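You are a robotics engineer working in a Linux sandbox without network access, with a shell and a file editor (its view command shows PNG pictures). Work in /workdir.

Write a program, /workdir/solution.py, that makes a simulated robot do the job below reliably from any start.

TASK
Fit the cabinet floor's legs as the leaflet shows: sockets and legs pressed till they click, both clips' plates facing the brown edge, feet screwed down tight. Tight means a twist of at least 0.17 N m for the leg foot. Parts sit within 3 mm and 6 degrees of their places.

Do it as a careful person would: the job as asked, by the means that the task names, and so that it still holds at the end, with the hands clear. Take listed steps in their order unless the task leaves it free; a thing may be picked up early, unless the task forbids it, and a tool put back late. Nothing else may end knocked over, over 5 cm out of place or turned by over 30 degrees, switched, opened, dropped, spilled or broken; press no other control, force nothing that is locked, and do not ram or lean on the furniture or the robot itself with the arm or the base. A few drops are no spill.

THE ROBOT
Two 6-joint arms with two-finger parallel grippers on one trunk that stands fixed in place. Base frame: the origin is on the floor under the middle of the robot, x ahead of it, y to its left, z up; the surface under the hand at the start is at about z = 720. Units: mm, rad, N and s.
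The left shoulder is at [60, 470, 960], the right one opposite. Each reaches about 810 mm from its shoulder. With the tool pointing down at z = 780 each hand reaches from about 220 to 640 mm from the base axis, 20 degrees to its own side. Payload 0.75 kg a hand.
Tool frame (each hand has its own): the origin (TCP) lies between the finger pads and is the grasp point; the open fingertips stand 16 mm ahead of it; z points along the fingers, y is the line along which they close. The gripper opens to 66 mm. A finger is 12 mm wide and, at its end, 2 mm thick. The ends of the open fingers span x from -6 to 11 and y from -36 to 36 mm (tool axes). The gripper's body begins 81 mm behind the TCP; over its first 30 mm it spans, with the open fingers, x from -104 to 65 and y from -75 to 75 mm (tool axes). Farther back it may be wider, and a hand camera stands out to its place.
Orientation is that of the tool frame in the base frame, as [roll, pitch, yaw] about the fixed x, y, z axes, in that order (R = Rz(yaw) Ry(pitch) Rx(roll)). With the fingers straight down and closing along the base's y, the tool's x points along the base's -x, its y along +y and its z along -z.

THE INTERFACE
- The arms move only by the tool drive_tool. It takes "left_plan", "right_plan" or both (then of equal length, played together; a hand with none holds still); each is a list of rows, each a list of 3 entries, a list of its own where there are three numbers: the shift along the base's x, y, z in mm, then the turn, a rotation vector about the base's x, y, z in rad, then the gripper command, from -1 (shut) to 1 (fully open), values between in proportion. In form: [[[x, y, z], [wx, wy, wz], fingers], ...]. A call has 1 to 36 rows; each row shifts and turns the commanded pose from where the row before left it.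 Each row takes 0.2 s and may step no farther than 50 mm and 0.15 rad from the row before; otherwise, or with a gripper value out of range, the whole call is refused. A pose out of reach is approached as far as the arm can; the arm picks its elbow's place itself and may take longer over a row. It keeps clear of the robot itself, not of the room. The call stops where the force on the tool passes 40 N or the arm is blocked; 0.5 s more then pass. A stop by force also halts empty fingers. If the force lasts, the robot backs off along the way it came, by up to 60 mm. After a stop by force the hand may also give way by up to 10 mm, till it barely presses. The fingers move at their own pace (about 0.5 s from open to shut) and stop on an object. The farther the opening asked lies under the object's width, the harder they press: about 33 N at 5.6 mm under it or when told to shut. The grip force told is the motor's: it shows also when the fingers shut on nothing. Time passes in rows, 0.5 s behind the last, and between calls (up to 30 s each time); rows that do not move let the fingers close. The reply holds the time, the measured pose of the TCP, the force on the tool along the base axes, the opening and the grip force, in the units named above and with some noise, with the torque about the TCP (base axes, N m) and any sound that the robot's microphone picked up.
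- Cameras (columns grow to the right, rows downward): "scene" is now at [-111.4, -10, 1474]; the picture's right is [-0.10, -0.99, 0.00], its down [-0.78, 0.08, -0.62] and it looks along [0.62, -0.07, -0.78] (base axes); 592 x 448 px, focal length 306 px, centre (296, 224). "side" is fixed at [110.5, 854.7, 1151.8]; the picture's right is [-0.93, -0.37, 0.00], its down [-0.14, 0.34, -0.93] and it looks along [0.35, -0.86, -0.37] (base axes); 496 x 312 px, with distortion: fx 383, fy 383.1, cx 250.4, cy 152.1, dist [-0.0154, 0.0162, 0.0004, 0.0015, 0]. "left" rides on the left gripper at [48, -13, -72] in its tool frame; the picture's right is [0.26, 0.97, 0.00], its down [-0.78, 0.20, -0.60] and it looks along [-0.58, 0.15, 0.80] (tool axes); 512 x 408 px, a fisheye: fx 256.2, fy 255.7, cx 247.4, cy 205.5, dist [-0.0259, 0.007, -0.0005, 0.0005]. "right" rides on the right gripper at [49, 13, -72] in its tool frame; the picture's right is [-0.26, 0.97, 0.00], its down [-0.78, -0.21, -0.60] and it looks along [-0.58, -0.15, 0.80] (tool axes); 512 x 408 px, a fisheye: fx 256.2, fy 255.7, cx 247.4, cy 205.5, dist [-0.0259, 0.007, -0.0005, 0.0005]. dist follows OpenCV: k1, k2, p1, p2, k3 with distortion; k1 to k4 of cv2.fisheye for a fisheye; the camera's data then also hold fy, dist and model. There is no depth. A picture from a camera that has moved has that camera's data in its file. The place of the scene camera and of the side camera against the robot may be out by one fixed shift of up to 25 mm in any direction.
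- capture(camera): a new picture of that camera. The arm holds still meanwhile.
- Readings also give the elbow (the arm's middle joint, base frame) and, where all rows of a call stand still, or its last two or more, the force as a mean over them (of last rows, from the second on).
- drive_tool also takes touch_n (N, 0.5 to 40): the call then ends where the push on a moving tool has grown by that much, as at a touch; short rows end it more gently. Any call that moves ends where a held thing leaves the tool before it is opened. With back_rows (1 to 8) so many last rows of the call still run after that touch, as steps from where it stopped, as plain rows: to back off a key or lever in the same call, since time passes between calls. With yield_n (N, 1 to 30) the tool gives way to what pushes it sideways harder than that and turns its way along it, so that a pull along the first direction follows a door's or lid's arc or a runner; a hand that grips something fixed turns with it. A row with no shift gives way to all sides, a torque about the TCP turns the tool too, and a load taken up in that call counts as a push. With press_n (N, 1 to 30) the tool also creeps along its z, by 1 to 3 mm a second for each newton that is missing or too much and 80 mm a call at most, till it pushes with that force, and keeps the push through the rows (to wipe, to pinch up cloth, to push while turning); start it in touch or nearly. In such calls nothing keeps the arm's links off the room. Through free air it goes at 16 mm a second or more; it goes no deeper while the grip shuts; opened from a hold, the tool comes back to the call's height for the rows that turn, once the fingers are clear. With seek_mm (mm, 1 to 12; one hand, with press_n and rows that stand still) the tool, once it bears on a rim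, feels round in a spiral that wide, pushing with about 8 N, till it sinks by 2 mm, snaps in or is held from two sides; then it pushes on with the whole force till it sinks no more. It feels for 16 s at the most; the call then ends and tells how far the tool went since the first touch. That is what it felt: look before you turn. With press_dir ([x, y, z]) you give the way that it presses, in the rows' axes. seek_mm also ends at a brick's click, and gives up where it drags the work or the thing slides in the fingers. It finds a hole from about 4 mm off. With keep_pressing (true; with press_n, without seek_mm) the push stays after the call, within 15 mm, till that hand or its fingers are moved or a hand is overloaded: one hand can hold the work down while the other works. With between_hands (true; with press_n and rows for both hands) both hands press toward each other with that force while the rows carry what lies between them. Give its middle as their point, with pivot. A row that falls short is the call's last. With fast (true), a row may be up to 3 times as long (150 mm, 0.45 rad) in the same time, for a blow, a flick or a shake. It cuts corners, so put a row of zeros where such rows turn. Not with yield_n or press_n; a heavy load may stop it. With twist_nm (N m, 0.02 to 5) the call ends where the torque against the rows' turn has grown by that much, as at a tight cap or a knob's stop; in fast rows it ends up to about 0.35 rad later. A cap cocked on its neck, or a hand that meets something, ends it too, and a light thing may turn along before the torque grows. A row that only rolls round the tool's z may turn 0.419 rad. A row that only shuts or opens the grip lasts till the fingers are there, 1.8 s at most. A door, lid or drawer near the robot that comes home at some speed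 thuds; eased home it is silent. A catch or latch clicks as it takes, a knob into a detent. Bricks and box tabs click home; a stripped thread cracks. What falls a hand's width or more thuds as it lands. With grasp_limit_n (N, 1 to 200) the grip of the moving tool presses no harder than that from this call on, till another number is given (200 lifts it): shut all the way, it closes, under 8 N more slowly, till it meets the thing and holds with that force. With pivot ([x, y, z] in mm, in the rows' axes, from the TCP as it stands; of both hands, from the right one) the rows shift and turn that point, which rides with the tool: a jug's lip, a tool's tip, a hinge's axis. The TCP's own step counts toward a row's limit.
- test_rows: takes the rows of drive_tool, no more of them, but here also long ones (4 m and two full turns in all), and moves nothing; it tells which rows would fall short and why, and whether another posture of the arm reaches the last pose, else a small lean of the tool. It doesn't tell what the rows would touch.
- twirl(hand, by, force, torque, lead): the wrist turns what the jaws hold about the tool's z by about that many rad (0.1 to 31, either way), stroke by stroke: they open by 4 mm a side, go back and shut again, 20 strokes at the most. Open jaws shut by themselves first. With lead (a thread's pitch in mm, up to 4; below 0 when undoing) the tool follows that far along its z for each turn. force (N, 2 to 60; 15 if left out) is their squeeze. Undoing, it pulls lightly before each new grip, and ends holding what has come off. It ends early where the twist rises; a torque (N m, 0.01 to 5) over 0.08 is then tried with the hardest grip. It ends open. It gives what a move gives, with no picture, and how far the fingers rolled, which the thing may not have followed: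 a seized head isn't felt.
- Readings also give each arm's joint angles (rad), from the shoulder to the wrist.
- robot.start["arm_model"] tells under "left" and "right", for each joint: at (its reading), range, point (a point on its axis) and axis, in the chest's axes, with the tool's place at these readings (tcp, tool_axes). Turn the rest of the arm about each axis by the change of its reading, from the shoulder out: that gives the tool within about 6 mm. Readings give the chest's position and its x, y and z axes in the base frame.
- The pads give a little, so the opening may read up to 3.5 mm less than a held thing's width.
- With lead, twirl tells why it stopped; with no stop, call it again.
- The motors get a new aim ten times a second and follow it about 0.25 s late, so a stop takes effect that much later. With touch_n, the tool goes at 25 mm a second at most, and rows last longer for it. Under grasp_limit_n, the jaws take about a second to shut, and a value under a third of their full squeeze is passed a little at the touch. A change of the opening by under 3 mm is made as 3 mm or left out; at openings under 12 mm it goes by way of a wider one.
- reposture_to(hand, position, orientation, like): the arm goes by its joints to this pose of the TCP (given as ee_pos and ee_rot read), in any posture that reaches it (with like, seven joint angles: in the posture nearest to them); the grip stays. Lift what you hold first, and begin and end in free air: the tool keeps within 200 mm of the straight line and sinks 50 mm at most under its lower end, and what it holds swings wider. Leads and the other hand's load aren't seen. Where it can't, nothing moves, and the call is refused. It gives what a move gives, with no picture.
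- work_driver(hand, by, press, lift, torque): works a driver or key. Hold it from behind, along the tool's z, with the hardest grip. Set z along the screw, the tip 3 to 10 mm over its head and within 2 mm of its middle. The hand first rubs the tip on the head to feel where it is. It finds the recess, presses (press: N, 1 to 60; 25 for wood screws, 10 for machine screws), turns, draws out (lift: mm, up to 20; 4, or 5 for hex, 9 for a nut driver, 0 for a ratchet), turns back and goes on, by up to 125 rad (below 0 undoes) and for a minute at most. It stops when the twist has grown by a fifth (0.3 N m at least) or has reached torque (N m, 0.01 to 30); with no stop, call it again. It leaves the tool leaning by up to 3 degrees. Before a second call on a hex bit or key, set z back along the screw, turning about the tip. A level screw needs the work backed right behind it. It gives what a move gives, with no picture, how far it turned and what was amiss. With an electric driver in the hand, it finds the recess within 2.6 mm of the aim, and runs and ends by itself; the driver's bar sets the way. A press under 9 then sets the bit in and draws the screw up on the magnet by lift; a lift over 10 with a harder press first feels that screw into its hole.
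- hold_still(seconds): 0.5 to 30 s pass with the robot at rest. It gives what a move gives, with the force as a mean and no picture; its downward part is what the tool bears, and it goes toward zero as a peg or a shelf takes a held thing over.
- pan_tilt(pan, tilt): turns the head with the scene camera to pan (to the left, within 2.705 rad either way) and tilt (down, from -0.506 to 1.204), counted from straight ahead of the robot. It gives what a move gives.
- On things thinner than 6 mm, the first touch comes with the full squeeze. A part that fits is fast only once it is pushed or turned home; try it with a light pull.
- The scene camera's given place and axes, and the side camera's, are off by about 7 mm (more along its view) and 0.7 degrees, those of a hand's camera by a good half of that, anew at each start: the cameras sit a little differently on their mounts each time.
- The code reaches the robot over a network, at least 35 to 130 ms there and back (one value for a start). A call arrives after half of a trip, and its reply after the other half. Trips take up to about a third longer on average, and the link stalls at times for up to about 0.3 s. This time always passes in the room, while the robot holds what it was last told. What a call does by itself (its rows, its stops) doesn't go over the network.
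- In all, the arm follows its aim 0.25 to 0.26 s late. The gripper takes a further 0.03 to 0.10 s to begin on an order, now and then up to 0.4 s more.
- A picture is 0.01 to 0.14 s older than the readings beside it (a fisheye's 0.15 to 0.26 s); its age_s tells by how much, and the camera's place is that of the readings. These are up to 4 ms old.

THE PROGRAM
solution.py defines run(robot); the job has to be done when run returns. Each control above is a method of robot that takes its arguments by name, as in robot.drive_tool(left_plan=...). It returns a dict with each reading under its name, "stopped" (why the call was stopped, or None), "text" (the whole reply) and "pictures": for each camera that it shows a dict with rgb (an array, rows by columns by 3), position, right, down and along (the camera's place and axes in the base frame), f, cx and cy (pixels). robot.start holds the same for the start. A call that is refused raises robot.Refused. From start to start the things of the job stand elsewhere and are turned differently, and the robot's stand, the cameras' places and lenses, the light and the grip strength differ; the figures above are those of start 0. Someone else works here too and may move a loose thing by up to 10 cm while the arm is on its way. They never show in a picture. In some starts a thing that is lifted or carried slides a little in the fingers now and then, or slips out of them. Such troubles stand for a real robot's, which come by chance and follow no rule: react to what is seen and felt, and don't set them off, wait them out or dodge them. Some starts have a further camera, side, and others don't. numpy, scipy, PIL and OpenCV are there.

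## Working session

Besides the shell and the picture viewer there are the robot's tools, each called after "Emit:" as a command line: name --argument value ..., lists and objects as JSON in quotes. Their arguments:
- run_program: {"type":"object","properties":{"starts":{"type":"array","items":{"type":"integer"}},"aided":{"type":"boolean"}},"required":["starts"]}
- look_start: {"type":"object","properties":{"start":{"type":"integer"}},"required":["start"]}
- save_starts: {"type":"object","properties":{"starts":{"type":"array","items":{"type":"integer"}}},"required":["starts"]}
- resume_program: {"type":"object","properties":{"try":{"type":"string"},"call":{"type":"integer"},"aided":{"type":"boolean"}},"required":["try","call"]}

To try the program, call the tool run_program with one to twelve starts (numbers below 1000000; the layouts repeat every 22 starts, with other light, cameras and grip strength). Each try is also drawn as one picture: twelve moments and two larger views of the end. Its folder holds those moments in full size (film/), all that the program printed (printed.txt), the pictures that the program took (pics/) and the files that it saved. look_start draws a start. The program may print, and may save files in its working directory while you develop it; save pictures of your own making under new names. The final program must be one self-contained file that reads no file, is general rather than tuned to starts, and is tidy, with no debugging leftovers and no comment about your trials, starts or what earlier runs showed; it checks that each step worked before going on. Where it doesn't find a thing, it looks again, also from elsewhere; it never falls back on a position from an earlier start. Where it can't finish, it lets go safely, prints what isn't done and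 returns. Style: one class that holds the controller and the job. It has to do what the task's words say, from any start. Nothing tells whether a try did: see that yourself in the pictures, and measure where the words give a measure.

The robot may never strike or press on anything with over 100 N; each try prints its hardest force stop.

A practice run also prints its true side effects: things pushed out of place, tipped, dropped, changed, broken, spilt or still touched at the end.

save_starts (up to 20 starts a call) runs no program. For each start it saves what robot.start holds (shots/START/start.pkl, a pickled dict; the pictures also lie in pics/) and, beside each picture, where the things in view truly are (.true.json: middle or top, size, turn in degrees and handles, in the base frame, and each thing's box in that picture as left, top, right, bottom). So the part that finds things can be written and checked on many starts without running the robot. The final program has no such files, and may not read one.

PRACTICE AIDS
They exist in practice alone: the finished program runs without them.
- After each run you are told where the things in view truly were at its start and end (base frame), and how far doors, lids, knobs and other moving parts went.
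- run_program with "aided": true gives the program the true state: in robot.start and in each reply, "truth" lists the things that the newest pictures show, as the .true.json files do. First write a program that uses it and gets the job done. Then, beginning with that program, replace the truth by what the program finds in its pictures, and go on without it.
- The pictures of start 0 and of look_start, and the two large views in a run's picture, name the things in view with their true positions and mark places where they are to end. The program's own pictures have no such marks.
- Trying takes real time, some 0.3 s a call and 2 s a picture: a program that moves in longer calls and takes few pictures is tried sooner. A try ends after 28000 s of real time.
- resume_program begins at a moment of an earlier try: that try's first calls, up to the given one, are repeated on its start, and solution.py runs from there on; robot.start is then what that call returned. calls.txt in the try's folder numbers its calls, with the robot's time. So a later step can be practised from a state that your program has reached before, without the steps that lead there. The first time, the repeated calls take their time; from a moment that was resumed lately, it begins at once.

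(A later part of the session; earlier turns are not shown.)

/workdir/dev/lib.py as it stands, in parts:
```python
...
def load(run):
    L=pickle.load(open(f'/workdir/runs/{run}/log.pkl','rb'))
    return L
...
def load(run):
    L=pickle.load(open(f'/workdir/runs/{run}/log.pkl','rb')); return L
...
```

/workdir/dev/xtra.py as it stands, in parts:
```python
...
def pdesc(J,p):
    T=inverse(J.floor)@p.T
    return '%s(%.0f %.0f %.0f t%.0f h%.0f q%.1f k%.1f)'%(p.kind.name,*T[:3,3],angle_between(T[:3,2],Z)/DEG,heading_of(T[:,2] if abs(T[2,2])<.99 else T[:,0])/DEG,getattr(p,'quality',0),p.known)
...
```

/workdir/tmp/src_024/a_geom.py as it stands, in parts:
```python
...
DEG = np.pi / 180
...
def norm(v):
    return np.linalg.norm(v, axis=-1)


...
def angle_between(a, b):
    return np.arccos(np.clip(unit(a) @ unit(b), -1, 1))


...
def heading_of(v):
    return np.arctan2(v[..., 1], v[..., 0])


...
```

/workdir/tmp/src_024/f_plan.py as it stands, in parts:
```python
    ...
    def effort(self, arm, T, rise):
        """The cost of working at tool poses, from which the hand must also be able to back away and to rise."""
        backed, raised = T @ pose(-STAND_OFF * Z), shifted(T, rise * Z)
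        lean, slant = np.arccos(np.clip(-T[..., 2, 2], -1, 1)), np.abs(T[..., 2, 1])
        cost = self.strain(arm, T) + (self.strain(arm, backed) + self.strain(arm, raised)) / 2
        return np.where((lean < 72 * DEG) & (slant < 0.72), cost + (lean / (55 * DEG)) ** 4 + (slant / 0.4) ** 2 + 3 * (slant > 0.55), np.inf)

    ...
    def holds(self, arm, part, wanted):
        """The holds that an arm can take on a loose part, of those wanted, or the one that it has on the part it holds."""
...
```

View /workdir/tmp/a.png

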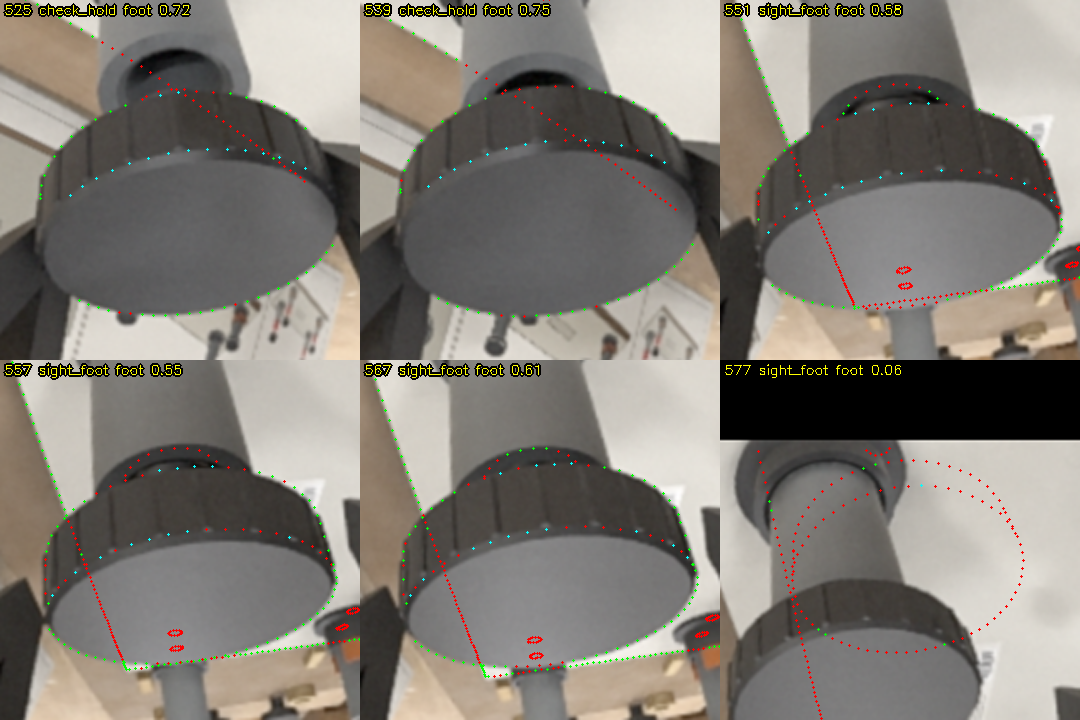

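View /workdir/tmp/b.png

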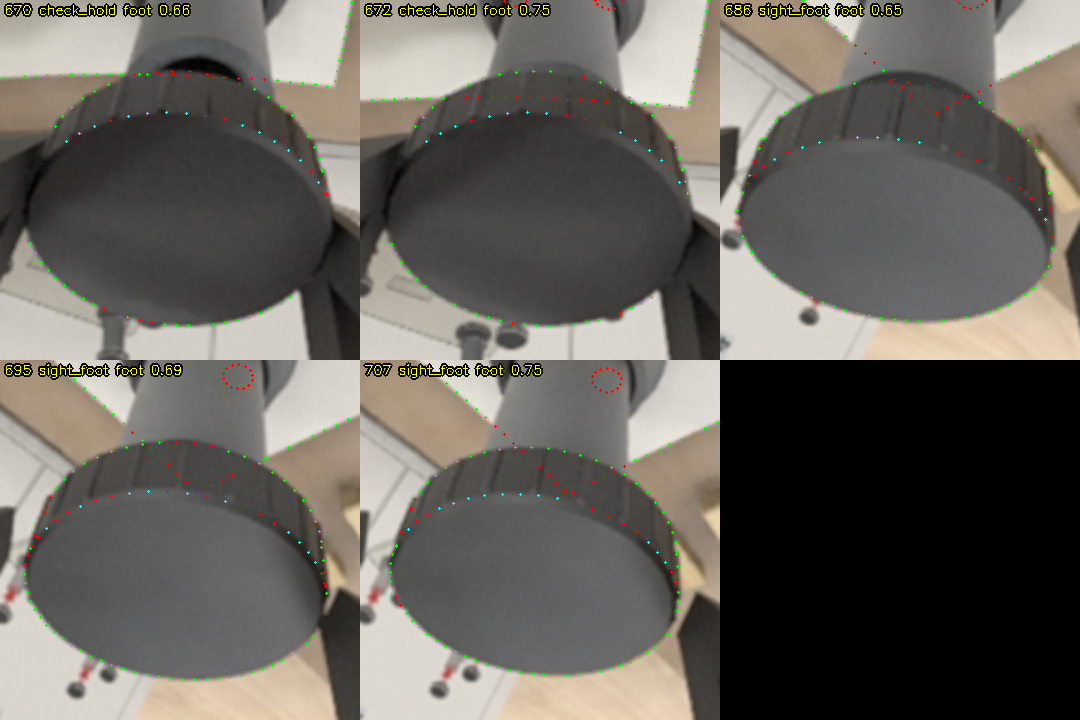

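```bash
cd /workdir; cat > dev/w1.py <<'EOF'
import pickle,sys,numpy as np
np.set_printoptions(precision=1,suppress=True,linewidth=220)
L=pickle.load(open(f'/workdir/runs/{sys.argv[1]}/log.pkl','rb')); a,b=int(sys.argv[2]),int(sys.argv[3]); arm=sys.argv[4]
for i in range(a,b+1):
    n,k,o=L[i]
    if n=='capture': p=o['pictures'][arm] if arm in o['pictures'] else None; print(i,'capture',{k:v for k,v in (p or {}).items() if k in('position','age_s')}, o.get('time_s')); continue
    rows=k.get(arm+'_plan')
    if rows is None: print(i,n,'other'); continue
    sh=np.sum([r[0] for r in rows],0); tr=np.sum([r[1] for r in rows],0)*57.3
    q=np.array(o[arm+'_joint angles'])*57.3
    print(i,'t%.1f'%o['time_s'],'n%d'%len(rows),'sh',sh,'tr',tr,'g%.1f'%rows[-1][2],'| pos',np.array(o[arm+'_ee_pos']),'q',q[[0,1,3,4,5,6]],'F',np.array(o[arm+'_ft_force']),'op',o[arm+'_opening'],(o['stopped'] or '')[:30],o.get('heard') or '')
EOF
python3 dev/w1.py 024_start20 562 584 right; echo; python3 dev/w1.py 024_start8 686 714 left
```

```text
562 t1274.6 n14 sh [-0.5  0.5 -0.4] tr [ 0.1  0.1 -0.2] g0.9 | pos [578.  -98.  857.3] q [ 25.8  63.1  31.2  34.5  76.5 -81.7] F [-5.5 -1.4  0.5] op 62.2  
563 t1275.9 n1 sh [0 0 0] tr [0. 0. 0.] g-1.0 | pos [577.6 -97.1 856.7] q [ 25.7  62.9  31.8  35.1  76.1 -81.9] F [ 0.5 -0.7  3.9] op 48.6  
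564 t1283.5 n35 sh [-3.1  5.1 -1.2] tr [   6.7    4.3 -127.4] g-1.0 | pos [574.  -92.4 858.3] q [ 46.2  61.5  34.3 -34.8  74.4  78.4] F [-2.8 -4.   3. ] op 48.6  
565 t1284.5 n1 sh [0 0 0] tr [0. 0. 0.] g0.9 | pos [573.1 -92.5 853.1] q [ 46.2  62.5  33.  -34.4  75.2  78.9] F [1.8 1.8 1.5] op 61.6  
566 t1292.3 n36 sh [ 7.2 -9.2  2. ] tr [ -6.3  -5.  127.5] g0.9 | pos [579.4 -98.5 858.5] q [ 25.7  63.7  29.6  34.3  77.4 -81.3] F [-5.7 -1.8 -0.6] op 61.6  
567 capture {'position': array([ 581.9, -180.6,  889.5]), 'age_s': 0.206} None
568 t1295.8 n14 sh [-3.3  2.7 -5.9] tr [-0.1  0.8  0.1] g0.9 | pos [ 577.4 -100.2  843.7] q [ 25.6  64.9  30.   34.5  77.1 -81.7] F [-0.9 -0.1 -1.3] op 61.6  
569 t1299.2 n14 sh [ 0.6  1.5 10.4] tr [ 0.3 -0.5 -0.1] g0.9 | pos [580.3 -97.2 865.5] q [ 25.7  63.6  28.7  34.2  77.8 -80.8] F [0.4 1.  0.2] op 61.6  
570 t1302.5 n14 sh [-1.2 -0.7 -7. ] tr [-0.2  0.6  0.1] g0.9 | pos [577.4 -99.  852.9] q [ 25.7  64.3  29.5  34.5  77.7 -81.2] F [ 2.5  1.8 -0.1] op 61.6  
571 t1305.9 n14 sh [0.6 0.4 1.8] tr [ 0.1 -0.2 -0.1] g0.9 | pos [578.6 -97.5 855.7] q [ 25.8  64.7  28.1  34.3  78.2 -80.9] F [-6.4 -2.9 -0.1] op 61.6  
572 t1309.3 n14 sh [-0.  -0.5  0.1] tr [ 0.   0.1 -0.2] g0.9 | pos [578.2 -98.5 855.8] q [ 25.7  63.7  30.1  34.3  77.2 -81.2] F [-5.6 -2.6 -0.4] op 61.6  
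573 t1310.6 n1 sh [0 0 0] tr [0. 0. 0.] g-1.0 | pos [577.  -98.7 849.5] q [ 25.7  64.4  29.9  34.3  77.3 -81.4] F [-5.4 -1.7  0.2] op 48.2  
574 t1318.2 n35 sh [-1.9  7.7 -1.1] tr [   6.     4.1 -127.7] g-1.0 | pos [576.  -91.3 850.4] q [ 46.1  65.4  27.7 -33.8  77.7  77.1] F [-0.2  1.1  1.7] op 47.9  
575 t1319.2 n1 sh [0 0 0] tr [0. 0. 0.] g0.9 | pos [574.7 -91.6 842.5] q [ 46.1  65.5  28.9 -34.   76.9  77.9] F [ 3.5  3.8 -0.5] op 61.9  
576 t1327.0 n36 sh [ 5.7 -9.6 12.3] tr [ -4.9  -5.2 127.7] g0.9 | pos [584.9 -95.1 907.5] q [ 25.6  64.3  19.6  34.   83.2 -77.4] F [-13.1  -5.4   3.8] op 61.9  
577 capture {'position': array([ 586.6, -178. ,  936.3]), 'age_s': 0.227} None
578 t1330.8 n15 sh [ -8.7  -0.9 -57. ] tr [-1.6  1.8 -0.4] g0.9 | pos [585.3 -92.4 870.3] q [ 25.2  63.5  29.2  37.3  75.9 -78.8] F [-8.5 -5.6 30.9] op 62.4  
579 t1334.1 n14 sh [ -7.7  -6.2 -12.7] tr [-3.1 -1.4  2.8] g0.9 | pos [580.4 -93.6 871.2] q [ 26.1  60.6  33.6  34.5  74.  -81.5] F [-1.7 -3.3 38. ] op 62.0  
580 t1337.1 n14 sh [ -2.7  -4.  -11.5] tr [-0.8  0.9  0.7] g0.9 | pos [579.2 -94.5 872.6] q [ 25.9  60.7  33.4  35.1  74.8 -81.8] F [4.8 1.  5.5] op 62.2 stopped in row 13 (right hand) 
581 t1340.5 n14 sh [-15.9 -16.4 -61.8] tr [-6.4  1.3  4.8] g0.9 | pos [ 574.9 -101.   871.4] q [ 26.   58.2  37.8  33.4  73.4 -84.2] F [-3.1 -3.  32.7] op 62.0  
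582 t1343.6 n14 sh [  1.    1.2 -10. ] tr [ 0.2  1.2 -0.7] g0.9 | pos [576.7 -97.8 872.8] q [ 25.9  59.4  35.6  34.5  74.3 -83.2] F [ 1.5 -0.5  4.2] op 62.0 stopped in row 13 (right hand) 
583 t1346.4 n1 sh [0 0 0] tr [0. 0. 0.] g-1.0 | pos [577.8 -98.3 874.1] q [ 25.9  59.3  35.4  34.2  74.3 -83. ] F [-1.4  0.1  0.5] op 0.0  
584 t1347.5 n1 sh [0 0 0] tr [0. 0. 0.] g1.0 | pos [577.5 -98.6 874.8] q [ 25.9  59.3  35.3  34.   74.5 -82.8] F [-5.5 -2.   0. ] op 65.8  

686 capture {'position': array([473.3,  26.7, 901.6]), 'age_s': 0.23} None
687 t1704.5 n14 sh [ 1.2 -2.2  1.7] tr [-0.1  0.2  0.2] g1.0 | pos [530.7  73.  854.5] q [ 47.4  61.7  30.7 -23.2  82.4  82.4] F [-4.6  4.2 -1.1] op 66.1  
688 t1707.8 n14 sh [0.2 0.3 1.9] tr [-0.2  0.   0.2] g1.0 | pos [531.1  73.2 857. ] q [ 47.2  61.4  30.6 -22.7  82.6  82.6] F [-2.5  2.7  0. ] op 66.1  
689 t1709.4 n1 sh [0 0 0] tr [0. 0. 0.] g-1.0 | pos [531.7  72.7 856.2] q [ 47.4  62.2  29.3 -23.2  83.2  82.5] F [ 1.4 -3.4  5.3] op 48.6  
690 t1717.2 n36 sh [3.3 2.3 5.6] tr [   5.3  -11.3 -142. ] g-1.0 | pos [533.1  75.2 859.6] q [ 31.8  57.1  39.7  26.5  75.8 -83.2] F [-3.5  0.7 -3.2] op 48.6  
691 t1718.2 n2 sh [-0.5 -0.  -0.2] tr [ 0.2 -0.3 -5.6] g-1.0 | pos [533.3  74.6 859.5] q [ 31.6  60.6  32.9  26.6  81.1 -87.2] F [-4.3  1.  -3.3] op 48.6  
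692 t1719.3 n1 sh [0 0 0] tr [0. 0. 0.] g0.9 | pos [534.2  77.2 857.2] q [ 31.3  61.2  32.   26.7  81.9 -87. ] F [-2.2  1.4 -0.4] op 61.9  
693 t1727.1 n36 sh [-5.  -6.6 -1.6] tr [ -6.4  10.6 144.9] g0.9 | pos [529.6  71.3 859.5] q [ 47.5  60.   32.9 -22.8  80.9  80.7] F [-3.7  3.7  0. ] op 61.9  
694 t1728.3 n3 sh [-0.3  0.3 -0.2] tr [-0.   0.2  2.7] g0.9 | pos [529.9  71.9 859.5] q [ 47.5  61.9  29.3 -23.   83.7  82.5] F [-3.9  5.1 -0.6] op 61.9  
695 capture {'position': array([474.1,  23.1, 906.5]), 'age_s': 0.251} None
696 t1731.8 n14 sh [ 1.3  2.4 -7.5] tr [ 0.3 -0.4 -0.3] g0.9 | pos [529.4  71.5 851.3] q [ 47.7  61.7  31.5 -23.7  81.7  83.2] F [ 2.2 -2.1  0.4] op 61.9  
697 t1735.2 n14 sh [0.2 0.1 3.6] tr [-0.2 -0.1 -0. ] g0.9 | pos [529.6  71.9 853.2] q [ 47.6  61.5  31.4 -23.2  82.   82.8] F [ 1.3 -2.2  0.3] op 61.9  
698 t1738.6 n14 sh [ 0.  -0.2  1.7] tr [-0.  -0.3 -0. ] g0.9 | pos [530.2  72.6 853.8] q [ 47.6  61.2  31.9 -23.6  81.6  83.1] F [ 3.1 -3.1  0.9] op 61.9  
699 t1742.0 n14 sh [-0.3 -0.6  1.1] tr [-0.  -0.  -0.1] g0.9 | pos [529.1  71.1 853.6] q [ 47.7  61.7  31.  -23.3  82.2  82.9] F [ 2.8 -2.1  1. ] op 61.9  
700 t1745.4 n14 sh [0.3 0.3 1.1] tr [-0.  -0.2 -0. ] g0.9 | pos [530.2  70.6 863.9] q [ 47.7  60.3  31.7 -23.4  81.9  83.2] F [-0.1  0.3  0.7] op 61.9  
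701 t1746.8 n1 sh [0 0 0] tr [0. 0. 0.] g-1.0 | pos [530.5  72.4 858.4] q [ 47.7  60.6  32.3 -23.9  81.4  83.2] F [-2.8  3.4  0.7] op 48.3  
702 t1755.0 n36 sh [ 3.5 -0.6  8.1] tr [   6.6  -11.3 -147.4] g-1.0 | pos [536.4  71.7 870.5] q [ 31.8  62.4  27.1  26.1  84.3 -85.2] F [-1.2 -0.6  1.2] op 48.3  
703 t1755.8 n1 sh [0 0 0] tr [0. 0. 0.] g-1.0 | pos [532.8  73.7 862. ] q [ 31.8  62.8  27.8  26.1  84.6 -84.8] F [-6.6  4.9 -3.1] op 48.3  
704 t1756.8 n1 sh [0 0 0] tr [0. 0. 0.] g0.9 | pos [535.1  72.4 861.3] q [ 31.8  63.1  27.5  26.1  84.2 -85. ] F [ 3.5 -1.9  0.1] op 62.3  
705 t1764.7 n36 sh [-7.3 -3.7 -6.9] tr [ -7.8   9.6 141.6] g0.9 | pos [528.1  70.1 862. ] q [ 47.8  57.3  38.1 -23.5  77.2  78.6] F [-3.3  4.2  0.3] op 62.3  
706 t1765.9 n3 sh [ 0.   0.3 -0.2] tr [-0.1  0.3  5.4] g0.9 | pos [529.2  70.2 861.8] q [ 47.8  61.7  29.4 -23.5  83.5  82.4] F [-4.1  4.7 -1. ] op 62.3  
707 capture {'position': array([472.5,  21.2, 907.9]), 'age_s': 0.228} None
708 t1769.4 n14 sh [4.4 2.4 3.3] tr [0.1 0.7 1.6] g0.9 | pos [534.6  67.3 894.2] q [ 47.6  63.7  19.3 -23.1  89.4  81.2] F [-4.5  3.9  3.3] op 62.3  
709 t1772.8 n14 sh [ -3.6   4.5 -33.6] tr [ 2.3  2.1 -0.2] g0.9 | pos [535.   67.  897.6] q [ 47.5  63.6  18.8 -23.   89.7  80.7] F [-10.    9.3   6. ] op 62.3  
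710 t1774.1 n14 sh [ -4.7   5.4 -30.7] tr [2.1 1.9 0.1] g0.9 | pos [534.6  66.5 888.3] q [ 48.1  63.9  20.4 -24.7  88.5  79. ] F [-5.9  7.3  2. ] op 62.3 stopped in row 3 (left hand):  
711 t1775.6 n16 sh [ -13.8   19.8 -112.9] tr [5.2 7.9 4.6] g0.9 | pos [532.2  64.3 872.1] q [ 48.5  64.7  22.  -25.4  87.2  78.7] F [-10.9  12.5   6.8] op 62.3  
712 t1776.7 n14 sh [-1.8  5.1 -9.8] tr [-0.3  1.4  2.5] g0.9 | pos [534.5  65.8 888.5] q [ 48.6  63.9  20.8 -26.3  88.2  77. ] F [-6.4  7.2  1.3] op 62.3 stopped in row 3 (left hand):  
713 t1779.7 n1 sh [0 0 0] tr [0. 0. 0.] g-1.0 | pos [534.7  65.1 879.9] q [ 48.7  64.6  21.1 -26.4  87.5  77.3] F [-2.1  2.1  0.2] op 0.0  
714 t1781.2 n1 sh [0 0 0] tr [0. 0. 0.] g1.0 | pos [534.2  67.4 871.9] q [ 48.6  65.   21.8 -26.6  87.4  77.3] F [ 0.2 -0.4  1.2] op 65.8  
```

```bash
cd /workdir; python3 - <<'EOF'
import pickle,numpy as np,glob,collections
for run,ids in (('024_start20',(574,576,578)),('024_start8',(708,709))):
    L=pickle.load(open(f'runs/{run}/log.pkl','rb'))
    for i in ids: print(run,i,[k for k in L[i][2] if not k.startswith(('left','right'))],'\n',L[i][2]['text'][:330].replace('\n',' | '),'\n')
print(L[0][2]['arm_model']['left']['range'])
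EOF
```

```text
024_start20 574 ['stopped', 'text', 'time_s', 'chest position', 'chest axes', 'head pan, tilt', 'truth', 'pictures'] 
 time_s: 1318.2 | left_ee_pos: [283.2, 552.4, 1172.8] | left_ee_rot: [-3.141, 0.358, -2.792] | left_ft_force: [-0.4, -0.1, 0.1] | left_wrist_torque: [0.0, -0.01, -0.01] | left_opening: 65.6 | left_gripper_force: 0.1 | left_joint angles: [-0.354, -0.562, 0.0, 1.742, 0.002, 1.604, -0.005] | left_elbow: [-42.9, 432.0, 1246.0] | right_ee_pos: [576.0,  

024_start20 576 ['stopped', 'text', 'time_s', 'chest position', 'chest axes', 'head pan, tilt', 'truth', 'pictures'] 
 time_s: 1327.0 | left_ee_pos: [283.2, 552.4, 1172.8] | left_ee_rot: [-3.141, 0.358, -2.792] | left_ft_force: [-0.2, -0.5, -0.7] | left_mean force: [0.09, -0.2, -0.22] | left_wrist_torque: [-0.01, 0.0, 0.0] | left_opening: 65.6 | left_gripper_force: 0.0 | left_joint angles: [-0.354, -0.562, 0.0, 1.742, 0.002, 1.604, -0.005] | left_elbow: [-42.9, 4 

024_start20 578 ['stopped', 'text', 'time_s', 'chest position', 'chest axes', 'head pan, tilt', 'truth', 'pictures'] 
 time_s: 1330.8 | left_ee_pos: [283.2, 552.4, 1172.8] | left_ee_rot: [-3.141, 0.358, -2.792] | left_ft_force: [0.7, 0.1, 0.2] | left_wrist_torque: [-0.01, 0.02, -0.02] | left_opening: 65.6 | left_gripper_force: 0.0 | left_joint angles: [-0.354, -0.562, 0.0, 1.742, 0.002, 1.604, -0.005] | left_elbow: [-42.9, 432.0, 1246.0] | right_ee_pos: [585.3, - 

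024_start8 708 ['stopped', 'text', 'time_s', 'chest position', 'chest axes', 'head pan, tilt', 'truth', 'pictures'] 
 time_s: 1769.4 | left_ee_pos: [534.6, 67.3, 894.2] | left_ee_rot: [-3.065, 0.417, -2.513] | left_ft_force: [-4.5, 3.9, 3.3] | left_wrist_torque: [0.05, 0.0, 0.03] | left_opening: 62.3 | left_gripper_force: 0.1 | left_joint angles: [0.831, 1.112, 0.0, 0.337, -0.403, 1.56, 1.417] | left_elbow: [259.0, 251.7, 1038.9] | right_ee_pos: [282.3, -550.2,  

024_start8 709 ['stopped', 'text', 'time_s', 'chest position', 'chest axes', 'head pan, tilt', 'truth', 'pictures'] 
 time_s: 1772.8 | left_ee_pos: [535.0, 67.0, 897.6] | left_ee_rot: [-3.062, 0.417, -2.518] | left_ft_force: [-10.0, 9.3, 6.0] | left_wrist_torque: [0.08, -0.02, 0.06] | left_opening: 62.3 | left_gripper_force: 0.1 | left_joint angles: [0.829, 1.11, 0.0, 0.328, -0.401, 1.566, 1.408] | left_elbow: [258.9, 252.0, 1039.8] | right_ee_pos: [282.3, -550. 

[[-3.05433, 3.05433], [-1.81514, 1.22173], [0.0, 0.0], [0.03491, 3.10669], [-3.05433, 3.05433], [-1.8326, 2.19911], [-3.05433, 3.05433]]
```

```bash
cd /workdir; cat > dev/w2.py <<'EOF'
# error of the end position against the summed rows, by the least elbow reading
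import pickle,numpy as np,glob,sys
R=[]
for d in sorted(glob.glob('/workdir/runs/02[14]_start*')):
    try: L=pickle.load(open(d+'/log.pkl','rb'))
    except Exception: continue
    prev=L[0][2]
    for i,(n,k,o) in enumerate(L):
        if n=='drive_tool':
            for arm in('left','right'):
                if arm+'_plan' in k and not o['stopped'] and 'press_n' not in k and len(k[arm+'_plan'])<36 and not prev.get('stopped'):
                    sh=np.sum([r[0] for r in k[arm+'_plan']],0); e=np.array(o[arm+'_ee_pos'])-prev[arm+'_ee_pos']-sh
                    R.append((np.degrees(o[arm+'_joint angles'][3]),np.degrees(prev[arm+'_joint angles'][3]),np.linalg.norm(e),np.linalg.norm(o[arm+'_ft_force'][:2]),d[-11:],i))
        if 'left_ee_pos' in o: prev=o
A=np.array([r[:4] for r in R])
for lo,hi in zip([0,20,24,27,30,33,36,40,45,55,70],[20,24,27,30,33,36,40,45,55,70,200]):
    m=(A[:,0]>=lo)&(A[:,0]<hi)
    if m.any(): print(lo,hi,m.sum(),'err med %.1f p90 %.1f max %.1f'%(np.median(A[m,2]),np.percentile(A[m,2],90),A[m,2].max()),'Fxy med %.1f max %.1f'%(np.median(A[m,3]),A[m,3].max()))
for r in R:
    if r[0]<27: print('%.1f %.1f err %.1f F %.1f'%r[:4],*r[4:])
EOF
python3 dev/w2.py
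```

```text
0 20 3 err med 29.6 p90 36.0 max 37.6 Fxy med 6.0 max 13.7
20 24 3 err med 8.3 p90 16.7 max 18.8 Fxy med 2.3 max 4.2
24 27 3 err med 20.2 p90 29.8 max 32.2 Fxy med 5.6 max 6.1
27 30 22 err med 6.2 p90 15.3 max 22.0 Fxy med 5.3 max 10.2
30 33 85 err med 2.0 p90 8.0 max 19.7 Fxy med 4.0 max 8.6
33 36 349 err med 2.4 p90 5.7 max 20.7 Fxy med 3.8 max 8.6
36 40 869 err med 2.2 p90 4.8 max 25.4 Fxy med 4.4 max 8.9
40 45 294 err med 2.7 p90 12.0 max 86.9 Fxy med 3.2 max 12.1
45 55 917 err med 3.3 p90 16.5 max 71.1 Fxy med 2.5 max 11.8
55 70 3612 err med 4.2 p90 16.8 max 91.7 Fxy med 2.6 max 17.1
70 200 9409 err med 5.0 p90 15.2 max 99.6 Fxy med 1.8 max 31.5
26.4 69.5 err 20.2 F 5.6 021_start12 700
24.6 26.4 err 32.2 F 6.1 021_start12 701
24.6 24.6 err 0.8 F 3.3 021_start12 702
20.6 24.6 err 18.8 F 2.3 021_start12 703
21.1 32.5 err 1.5 F 4.2 /021_start3 1199
19.3 29.4 err 29.6 F 6.0 /024_start8 708
18.8 19.3 err 37.6 F 13.7 /024_start8 709
21.8 21.1 err 8.3 F 0.4 /024_start8 714
19.9 21.8 err 15.5 F 1.7 /024_start8 715
```

```bash
cd /workdir; grep -c . runs/024_start*/out.txt; grep -n "pop\|thud\|crack" runs/024_start*/out.txt | cut -c1-200; echo; grep -h "stroke" runs/024_start*/out.txt | grep -v "of [0-9] \|of -" | awk '{print $5,$7}' | sort | uniq -c | sort -k3n,3 -k2n,2 | awk '$1>3' | tr '\n' ';'
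```

```text
runs/024_start11/out.txt:433
runs/024_start13/out.txt:477
runs/024_start14/out.txt:410
runs/024_start15/out.txt:494
runs/024_start16/out.txt:463
runs/024_start17/out.txt:827
runs/024_start18/out.txt:420
runs/024_start19/out.txt:505
runs/024_start20/out.txt:1536
runs/024_start21/out.txt:481
runs/024_start23/out.txt:407
runs/024_start8/out.txt:439
runs/024_start20/out.txt:376:[774]   !! right None pop [-1.7 -0.6 -1.1]
runs/024_start20/out.txt:930:[2200]   !! right None pop [0.2 0.  1. ]

    232 180 0;     20 180 1;      9 160 10;     10 150 15;      9 160 15;     11 140 20;     10 150 20;     11 120 25;     26 130 25;     11 140 25;     13 110 30;     10 120 30;     13 130 35;     12 120 40;     16 90 45;     26 110 45;
```

```bash
cd /workdir; cat dev/mock.py; cat dev/cover.py; tail -30 runs/024_start14/out.txt | cut -c1-200
```

```text
# kinematic mock: python3 dev/mock.py run state 'code'
import sys,os,pickle
src=open('/workdir/solution.py').read(); os.makedirs('/workdir/tmp/mock',exist_ok=True); os.chdir('/workdir/tmp/mock'); open('out.txt','w').close()
exec(compile(src,'solution.py','exec'))
run_,n=sys.argv[1],int(sys.argv[2])
L=pickle.load(open(f'/workdir/runs/{run_}/log.pkl','rb'))
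STATES=[pickle.load(open(f'/workdir/runs/{run_}/state{n}.pkl','rb'))]
class Mock:
    class Refused(Exception): pass
    def __init__(s):
        last=[o for _,_,o in L[:n+1] if 'left_ee_pos' in o][-1]; s.start={**L[0][2],**last,'pictures':{}}; s.state=dict(s.start); s.pic={c:p for _,_,o in L for c,p in (o.get('pictures') or {}).items()}; s.C={}; s.q={}; s.sh={}; s.turned=0; s.width=48.4
        for h in('left','right'):
            s.sh[h]=np.round(np.add(s.start['arm_model'][h]['point'][1],s.start['chest position']))
            q=s.q[h]=solve(s.sh[h],pose(last[h+'_ee_pos'],Rotation.from_euler('xyz',last[h+'_ee_rot']).as_matrix())); s.C[h]=forward(s.sh[h],q-droop(s.sh[h],q))
    def drive_tool(s,twist_nm=None,grasp_limit_n=None,press_n=None,seek_mm=None,press_dir=None,**plans):
        stop=None
        for k,rows in plans.items():
            h=k[:-5]; assert 1<=len(rows)<=36
            for d,w,g in rows:
                assert norm(d)<=50 and norm(w)<=.15 and -1<=g<=1
                if twist_nm:
                    if s.turned>22.2: stop='torque grew'; s.C[h]=forward(s.sh[h],s.q[h]-droop(s.sh[h],s.q[h])); break
                    s.turned-=w[2]
                s.C[h]=nudged(s.C[h],np.r_[d,w]); c=solve(s.sh[h],s.C[h]); c=c+droop(s.sh[h],s.q[h]); s.q[h]=np.clip(s.q[h],c-PLAY,c+PLAY)
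                s.state[h+'_opening']=(g+1)*33 if g>-1 else s.width
            T=forward(s.sh[h],s.q[h]); s.state[h+'_ee_pos']=T[:3,3].tolist(); s.state[h+'_ee_rot']=Rotation.from_matrix(T[:3,:3]).as_euler('xyz').tolist()
        return {**s.state,'stopped':stop,'heard':'snap'}
    def capture(s,camera): return {**s.state,'pictures':{camera:{**s.pic[camera],'rgb':np.full((408,512,3),90,np.uint8)}}}
M=Mock(); r=Proxy(M); J=Exp(r); J.set_up(); P=J.places
exec(open(sys.argv[3]).read() if sys.argv[3].endswith(".py") else sys.argv[3]); print(open('out.txt').read())
rows=pickle.load(open('/workdir/tmp/layouts.pkl','rb')); mode,share=sys.argv[4],int(sys.argv[5]); rng=np.random.default_rng(share); K={k.name:k for k in KINDS}
J.leaflet.local=pose([172,0,-21],turn(-60*DEG*Y)); n=bad=0; stats=[]
for s,k,c,yaw,tilt,f,fy in rows[share::2]:
    kind=K[k]; J.floor=pose([f[0]+4.75,f[1],750])
    for a in J.arms: a.offsets=rng.normal(0,1.2*DEG,6); a.held=None
    for rep in range(5 if mode=='holds' else 1):
        places=[p for p in P if p.kind is kind]; pl=places[rng.integers(len(places))]; idx=[p is pl for p in P].index(True)
        for j,p in enumerate(P): p.filled=p.done=j<idx
        T=pose(c,turn(rng.uniform(0,7)*Z)@turn(tilt*DEG*Y)@turn(rng.uniform(0,7)*Z))
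        part=loose_part(kind,T,2,1.*(kind is LEG)); J.loose=[part]; n+=1
        if mode=='holds':
            ok=sum(len(J.holds(a,part,True).T) for a in J.arms)>0
        else:
            t=time.time(); r=J.plan_next(pl); ok=r is not None; stats.append((k,time.time()-t,r.cost if ok else np.inf))
        if not ok: bad+=1; print(s,pdesc(J,part),c,'hole',pl.hole,flush=True)
print(n,bad)
for k in K:
    v=np.array([x[1:] for x in stats if x[0]==k])
    if len(v): print(k,np.percentile(v[:,0],[50,90,100]),np.percentile(np.minimum(v[:,1],99),[50,90,97]))
[650]   foot height 4.8 score 0.77 shift [-0.1  -0.3   0.08]
[652]   home 2 [-0.53 -0.14  0.56] 0.2
[654]   stroke 179 of 180 lean 0 [-0.62  2.24 -1.3 ] tilt 1.0 F [ 1.1  0.1 -8.5] Mz 0.06 op 48.7 
[657]   floor 0.81 172 [-1.37  1.1  -0.09] [-0.27 -0.06  0.67] 
[657]   foot height 3.6 score 0.72 shift [-2.02  1.59  0.04]
[661]   home 4 [-0.65  0.27 -0.52] 0.3
[663]   stroke 180 of 180 lean 0 [ 0.19  0.5  -1.55] tilt 0.4 F [1.1 0.9 6.9] Mz 0.04 op 48.7 
[666]   floor 0.82 210 [-1.42  0.9   0.11] [-0.25 -0.04  0.65] 
[666]   foot height 2.1 score 0.73 shift [-0.37  0.01  0.18]
[669]   stroke 178 of 180 lean 0 [-1.15  0.58 -1.63] tilt 0.3 F [-0.7  0.5  2.7] Mz 0.34 op 48.7 
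[672]   floor 0.86 197 [-1.4   0.8  -0.12] [-0.25 -0.07  0.61] 
[672]   foot height 0.7 score 0.72 shift [-0.31 -0.63 -0.2 ]
[675]   home 3 [ 0.07  0.29 -0.3 ] 0.3
[677]   stroke 4 of 180 lean 0 [-0.48  0.11  0.08] tilt 0.3 F [-3.4  1.4 -4.2] Mz -0.02 op 48.7 STOP
[680]   floor 0.84 202 [-2.36  1.49 -0.13] [-0.14 -0.06  0.76] 
[680]   foot height 0.6 score 0.73 shift [-0.81  0.68 -0.09]
[684]   home 4 [ 0.17 -0.68 -0.18] 0.2
[686]   stroke 2 of 180 lean 0 [-0.46  0.26 -0.01] tilt 0.3 F [-2.9  2.9 -4.3] Mz -0.05 op 48.7 STOP
[689]   floor 0.82 206 [-3.55  2.06  0.24] [-0.22 -0.09  1.05] MOVED
[689]   foot height 0.4 score 0.72 shift [-1.41  0.8   0.26]
[691] == foot 0  real 2649 
[691]   next 10.3s None
[691] == foot 0  real 2659 
[691]   examine foot(233 297 -16 t180 h179 q0.6 k0.0) 0
[693]   -> foot(232 299 -15 t179 h179 q1.9 k0.0)
[693]   next 9.8s None
[693] == foot 0  real 2679 
[693]   examine foot(232 299 -15 t179 h179 q0.6 k0.0) 0
[695]   -> foot(232 299 -15 t180 h179 q1.9 k0.0)
[695]   next 10.0s None
```

```bash
cd /workdir; cat tmp/dbg.py; ls runs/024_start14/state*.pkl | tail -5; cat > tmp/t1.py <<'EOF'
pl=[p for p in P if not p.done][0]; part=J.loose[0]; print(pdesc(J,part),pl.hole,J.floor[:3,3],[np.round(a.offsets/DEG,1) for a in J.arms])
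for a in J.arms:
    h=J.holds(a,part,True); print(a.name,len(h.T),np.round(h.cost,1),[(round(angle_between((part.T@G)[:3,2],-Z)/DEG),round(heading_of((part.T@G)[:,2])/DEG), 'hi' if (part.T@G)[2,0]>0 else 'lo') for G in h.T])
    poses=part.T@part.kind.grasps.T; e=J.effort(a,poses,40); print('effort finite',np.isfinite(e).sum())
EOF
python3 dev/mock.py 024_start14 691 /workdir/tmp/t1.py
```

```text
pl=next(p for p in P if not p.done); print(pl.kind.name,pl.hole)
for part in J.loose:
    if part.kind is not pl.kind: continue
    print(pdesc(J,part),part.T[:3,3])
    for arm in J.arms:
        g=part.kind.grasps; poses=part.T@g.T; t=time.time()
        e=J.effort(arm,poses,40); h=J.holds(arm,part,True)
        print(arm.name,'strain ok',np.isfinite(J.strain(arm,poses)).sum(),'effort ok',np.isfinite(e).sum(),'holds',len(h.T),[ (round(angle_between(T[:3,2],-Z)/DEG),round(heading_of(T[:,1])/DEG-90),round(float(c),1),float(w)) for T,c,w in sorted(zip(h.T,h.cost,h.width),key=lambda a:a[1])][:5])
        print('  put',rdesc(J,J.plan_put(arm,part,pl)),round(time.time()-t,1))
    print('fit',rdesc(J,J.plan_fitting(part,pl)))
runs/024_start14/state693.pkl
runs/024_start14/state696.pkl
runs/024_start14/state75.pkl
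runs/024_start14/state83.pkl
runs/024_start14/state92.pkl
foot(233 297 -16 t180 h179 q0.6 k0.0) 0 [466.51  41.32 750.76] [array([ 0.3, -0.4,  0.3, -1. , -1.5, -1.2]), array([-1. , -0.2, -0.1,  2.8,  0.1,  0.9])]
left 24 [4.1 4.3 4.  4.2 5.7 4.  4.9 4.1 4.  5.2 4.  4.5 3.9 4.9 4.5 6.2 5.8 5.9 4.2 3.2 3.4 3.1 3.3 4.7] [(35, 0, 'lo'), (35, -15, 'lo'), (35, -30, 'lo'), (35, -45, 'lo'), (35, -60, 'lo'), (35, 15, 'lo'), (40, 0, 'lo'), (40, -30, 'lo'), (40, -45, 'lo'), (40, -60, 'lo'), (40, 15, 'lo'), (45, -30, 'lo'), (45, -45, 'lo'), (45, -60, 'lo'), (45, 15, 'lo'), (40, 0, 'hi'), (40, -30, 'hi'), (40, -45, 'hi'), (40, -60, 'hi'), (35, 15, 'hi'), (35, 0, 'hi'), (35, -30, 'hi'), (35, -45, 'hi'), (35, -60, 'hi')]
effort finite 63
right 0 [] []
effort finite 0
```

```bash
cd /workdir; grep -n "setup" runs/024_start8/out.txt | cut -c1-900; grep -n "foot(2[0-9][0-9] -2\|searched\|next.*None" runs/024_start8/out.txt | cut -c1-200 | head -20; python3 - <<'EOF'
import pickle
L=pickle.load(open('/workdir/runs/024_start8/log.pkl','rb'))
for t in L[0][2]['truth']: print(t['name'],t['centre'],t['tilt'])
EOF
```

```text
3:[67] setup True [455.63 -56.57 749.51] socket(-101 305 1 t1 h0 q1.7 k0.0) socket(-139 437 -1 t1 h-0 q2.0 k0.0) foot(80 341 -3 t3 h0 q2.2 k0.0) foot(-59 390 -3 t6 h0 q2.1 k0.0) leg(117 491 -16 t90 h-155 q2.1 k2.3) leg(172 385 -15 t89 h89 q1.9 k0.0) clip(-21 268 -10 t12 h-61 q2.3 k0.0) socket(69 -262 1 t0 h0 q1.8 k0.0) leg(-159 -247 -3 t91 h33 q1.9 k0.0) socket(-143 -462 -13 t1 h0 q1.9 k0.0) leg(102 -429 -1 t92 h-145 q1.9 k0.0) foot(120 -493 -15 t4 h1 q2.1 k0.0) clip(-12 -349 -11 t1 h-157 q2.4 k0.0) foot(235 -268 -19 t178 h-180 q1.6 k0.0)
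2:[67]   searched short 0
3:[67] setup True [455.63 -56.57 749.51] socket(-101 305 1 t1 h0 q1.7 k0.0) socket(-139 437 -1 t1 h-0 q2.0 k0.0) foot(80 341 -3 t3 h0 q2.2 k0.0) foot(-59 390 -3 t6 h0 q2.1 k0.0) leg(117 491 -16 t90 h-
167:[314]   searched short 0
189:[343]   next 0.5s None
202:[354]   next 0.7s None
410:[802]   searched short 1
411:[802]   next 8.9s None
414:[872]   searched short 1
415:[872]   next 9.1s None
417:[872]   examine foot(226 -269 -18 t180 h179 q0.6 k0.0) 0
418:[874]   -> foot(225 -270 -16 t179 h179 q1.9 k0.0)
424:[946]   searched short 1
425:[946]   next 9.0s None
428:[1016]   searched short 1
429:[1016]   next 9.3s None
431:[1016]   examine foot(225 -270 -16 t179 h179 q0.6 k0.0) 0
432:[1018]   -> foot(225 -270 -16 t179 h179 q2.0 k0.0)
434:[1088]   searched short 1
435:[1088]   next 9.2s None
438:[1158]   searched short 1
toe-kick clip [442.0, 213.0, 739.0] 0
toe-kick clip [459.0, -407.0, 739.0] 0
leg socket [327.0, 376.0, 749.0] 0
cabinet leg [637.0, 325.0, 736.0] 90
leg foot [406.0, 330.0, 748.0] 5
leg socket [323.0, -521.0, 738.0] 1
cabinet leg [305.0, -307.0, 748.0] 90
leg foot [586.0, -553.0, 735.0] 0
leg socket [363.0, 245.0, 749.0] 0
cabinet leg [582.0, 430.0, 736.0] 90
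leg foot [545.0, 281.0, 747.0] 0
leg socket [533.0, -322.0, 751.0] 0
cabinet leg [566.0, -490.0, 748.0] 90
leg foot [695.0, -328.0, 735.0] 180
cabinet floor [460.0, -60.0, 741.0] 0
cabinet legs kit board [460.0, -60.0, 734.0] 0
```

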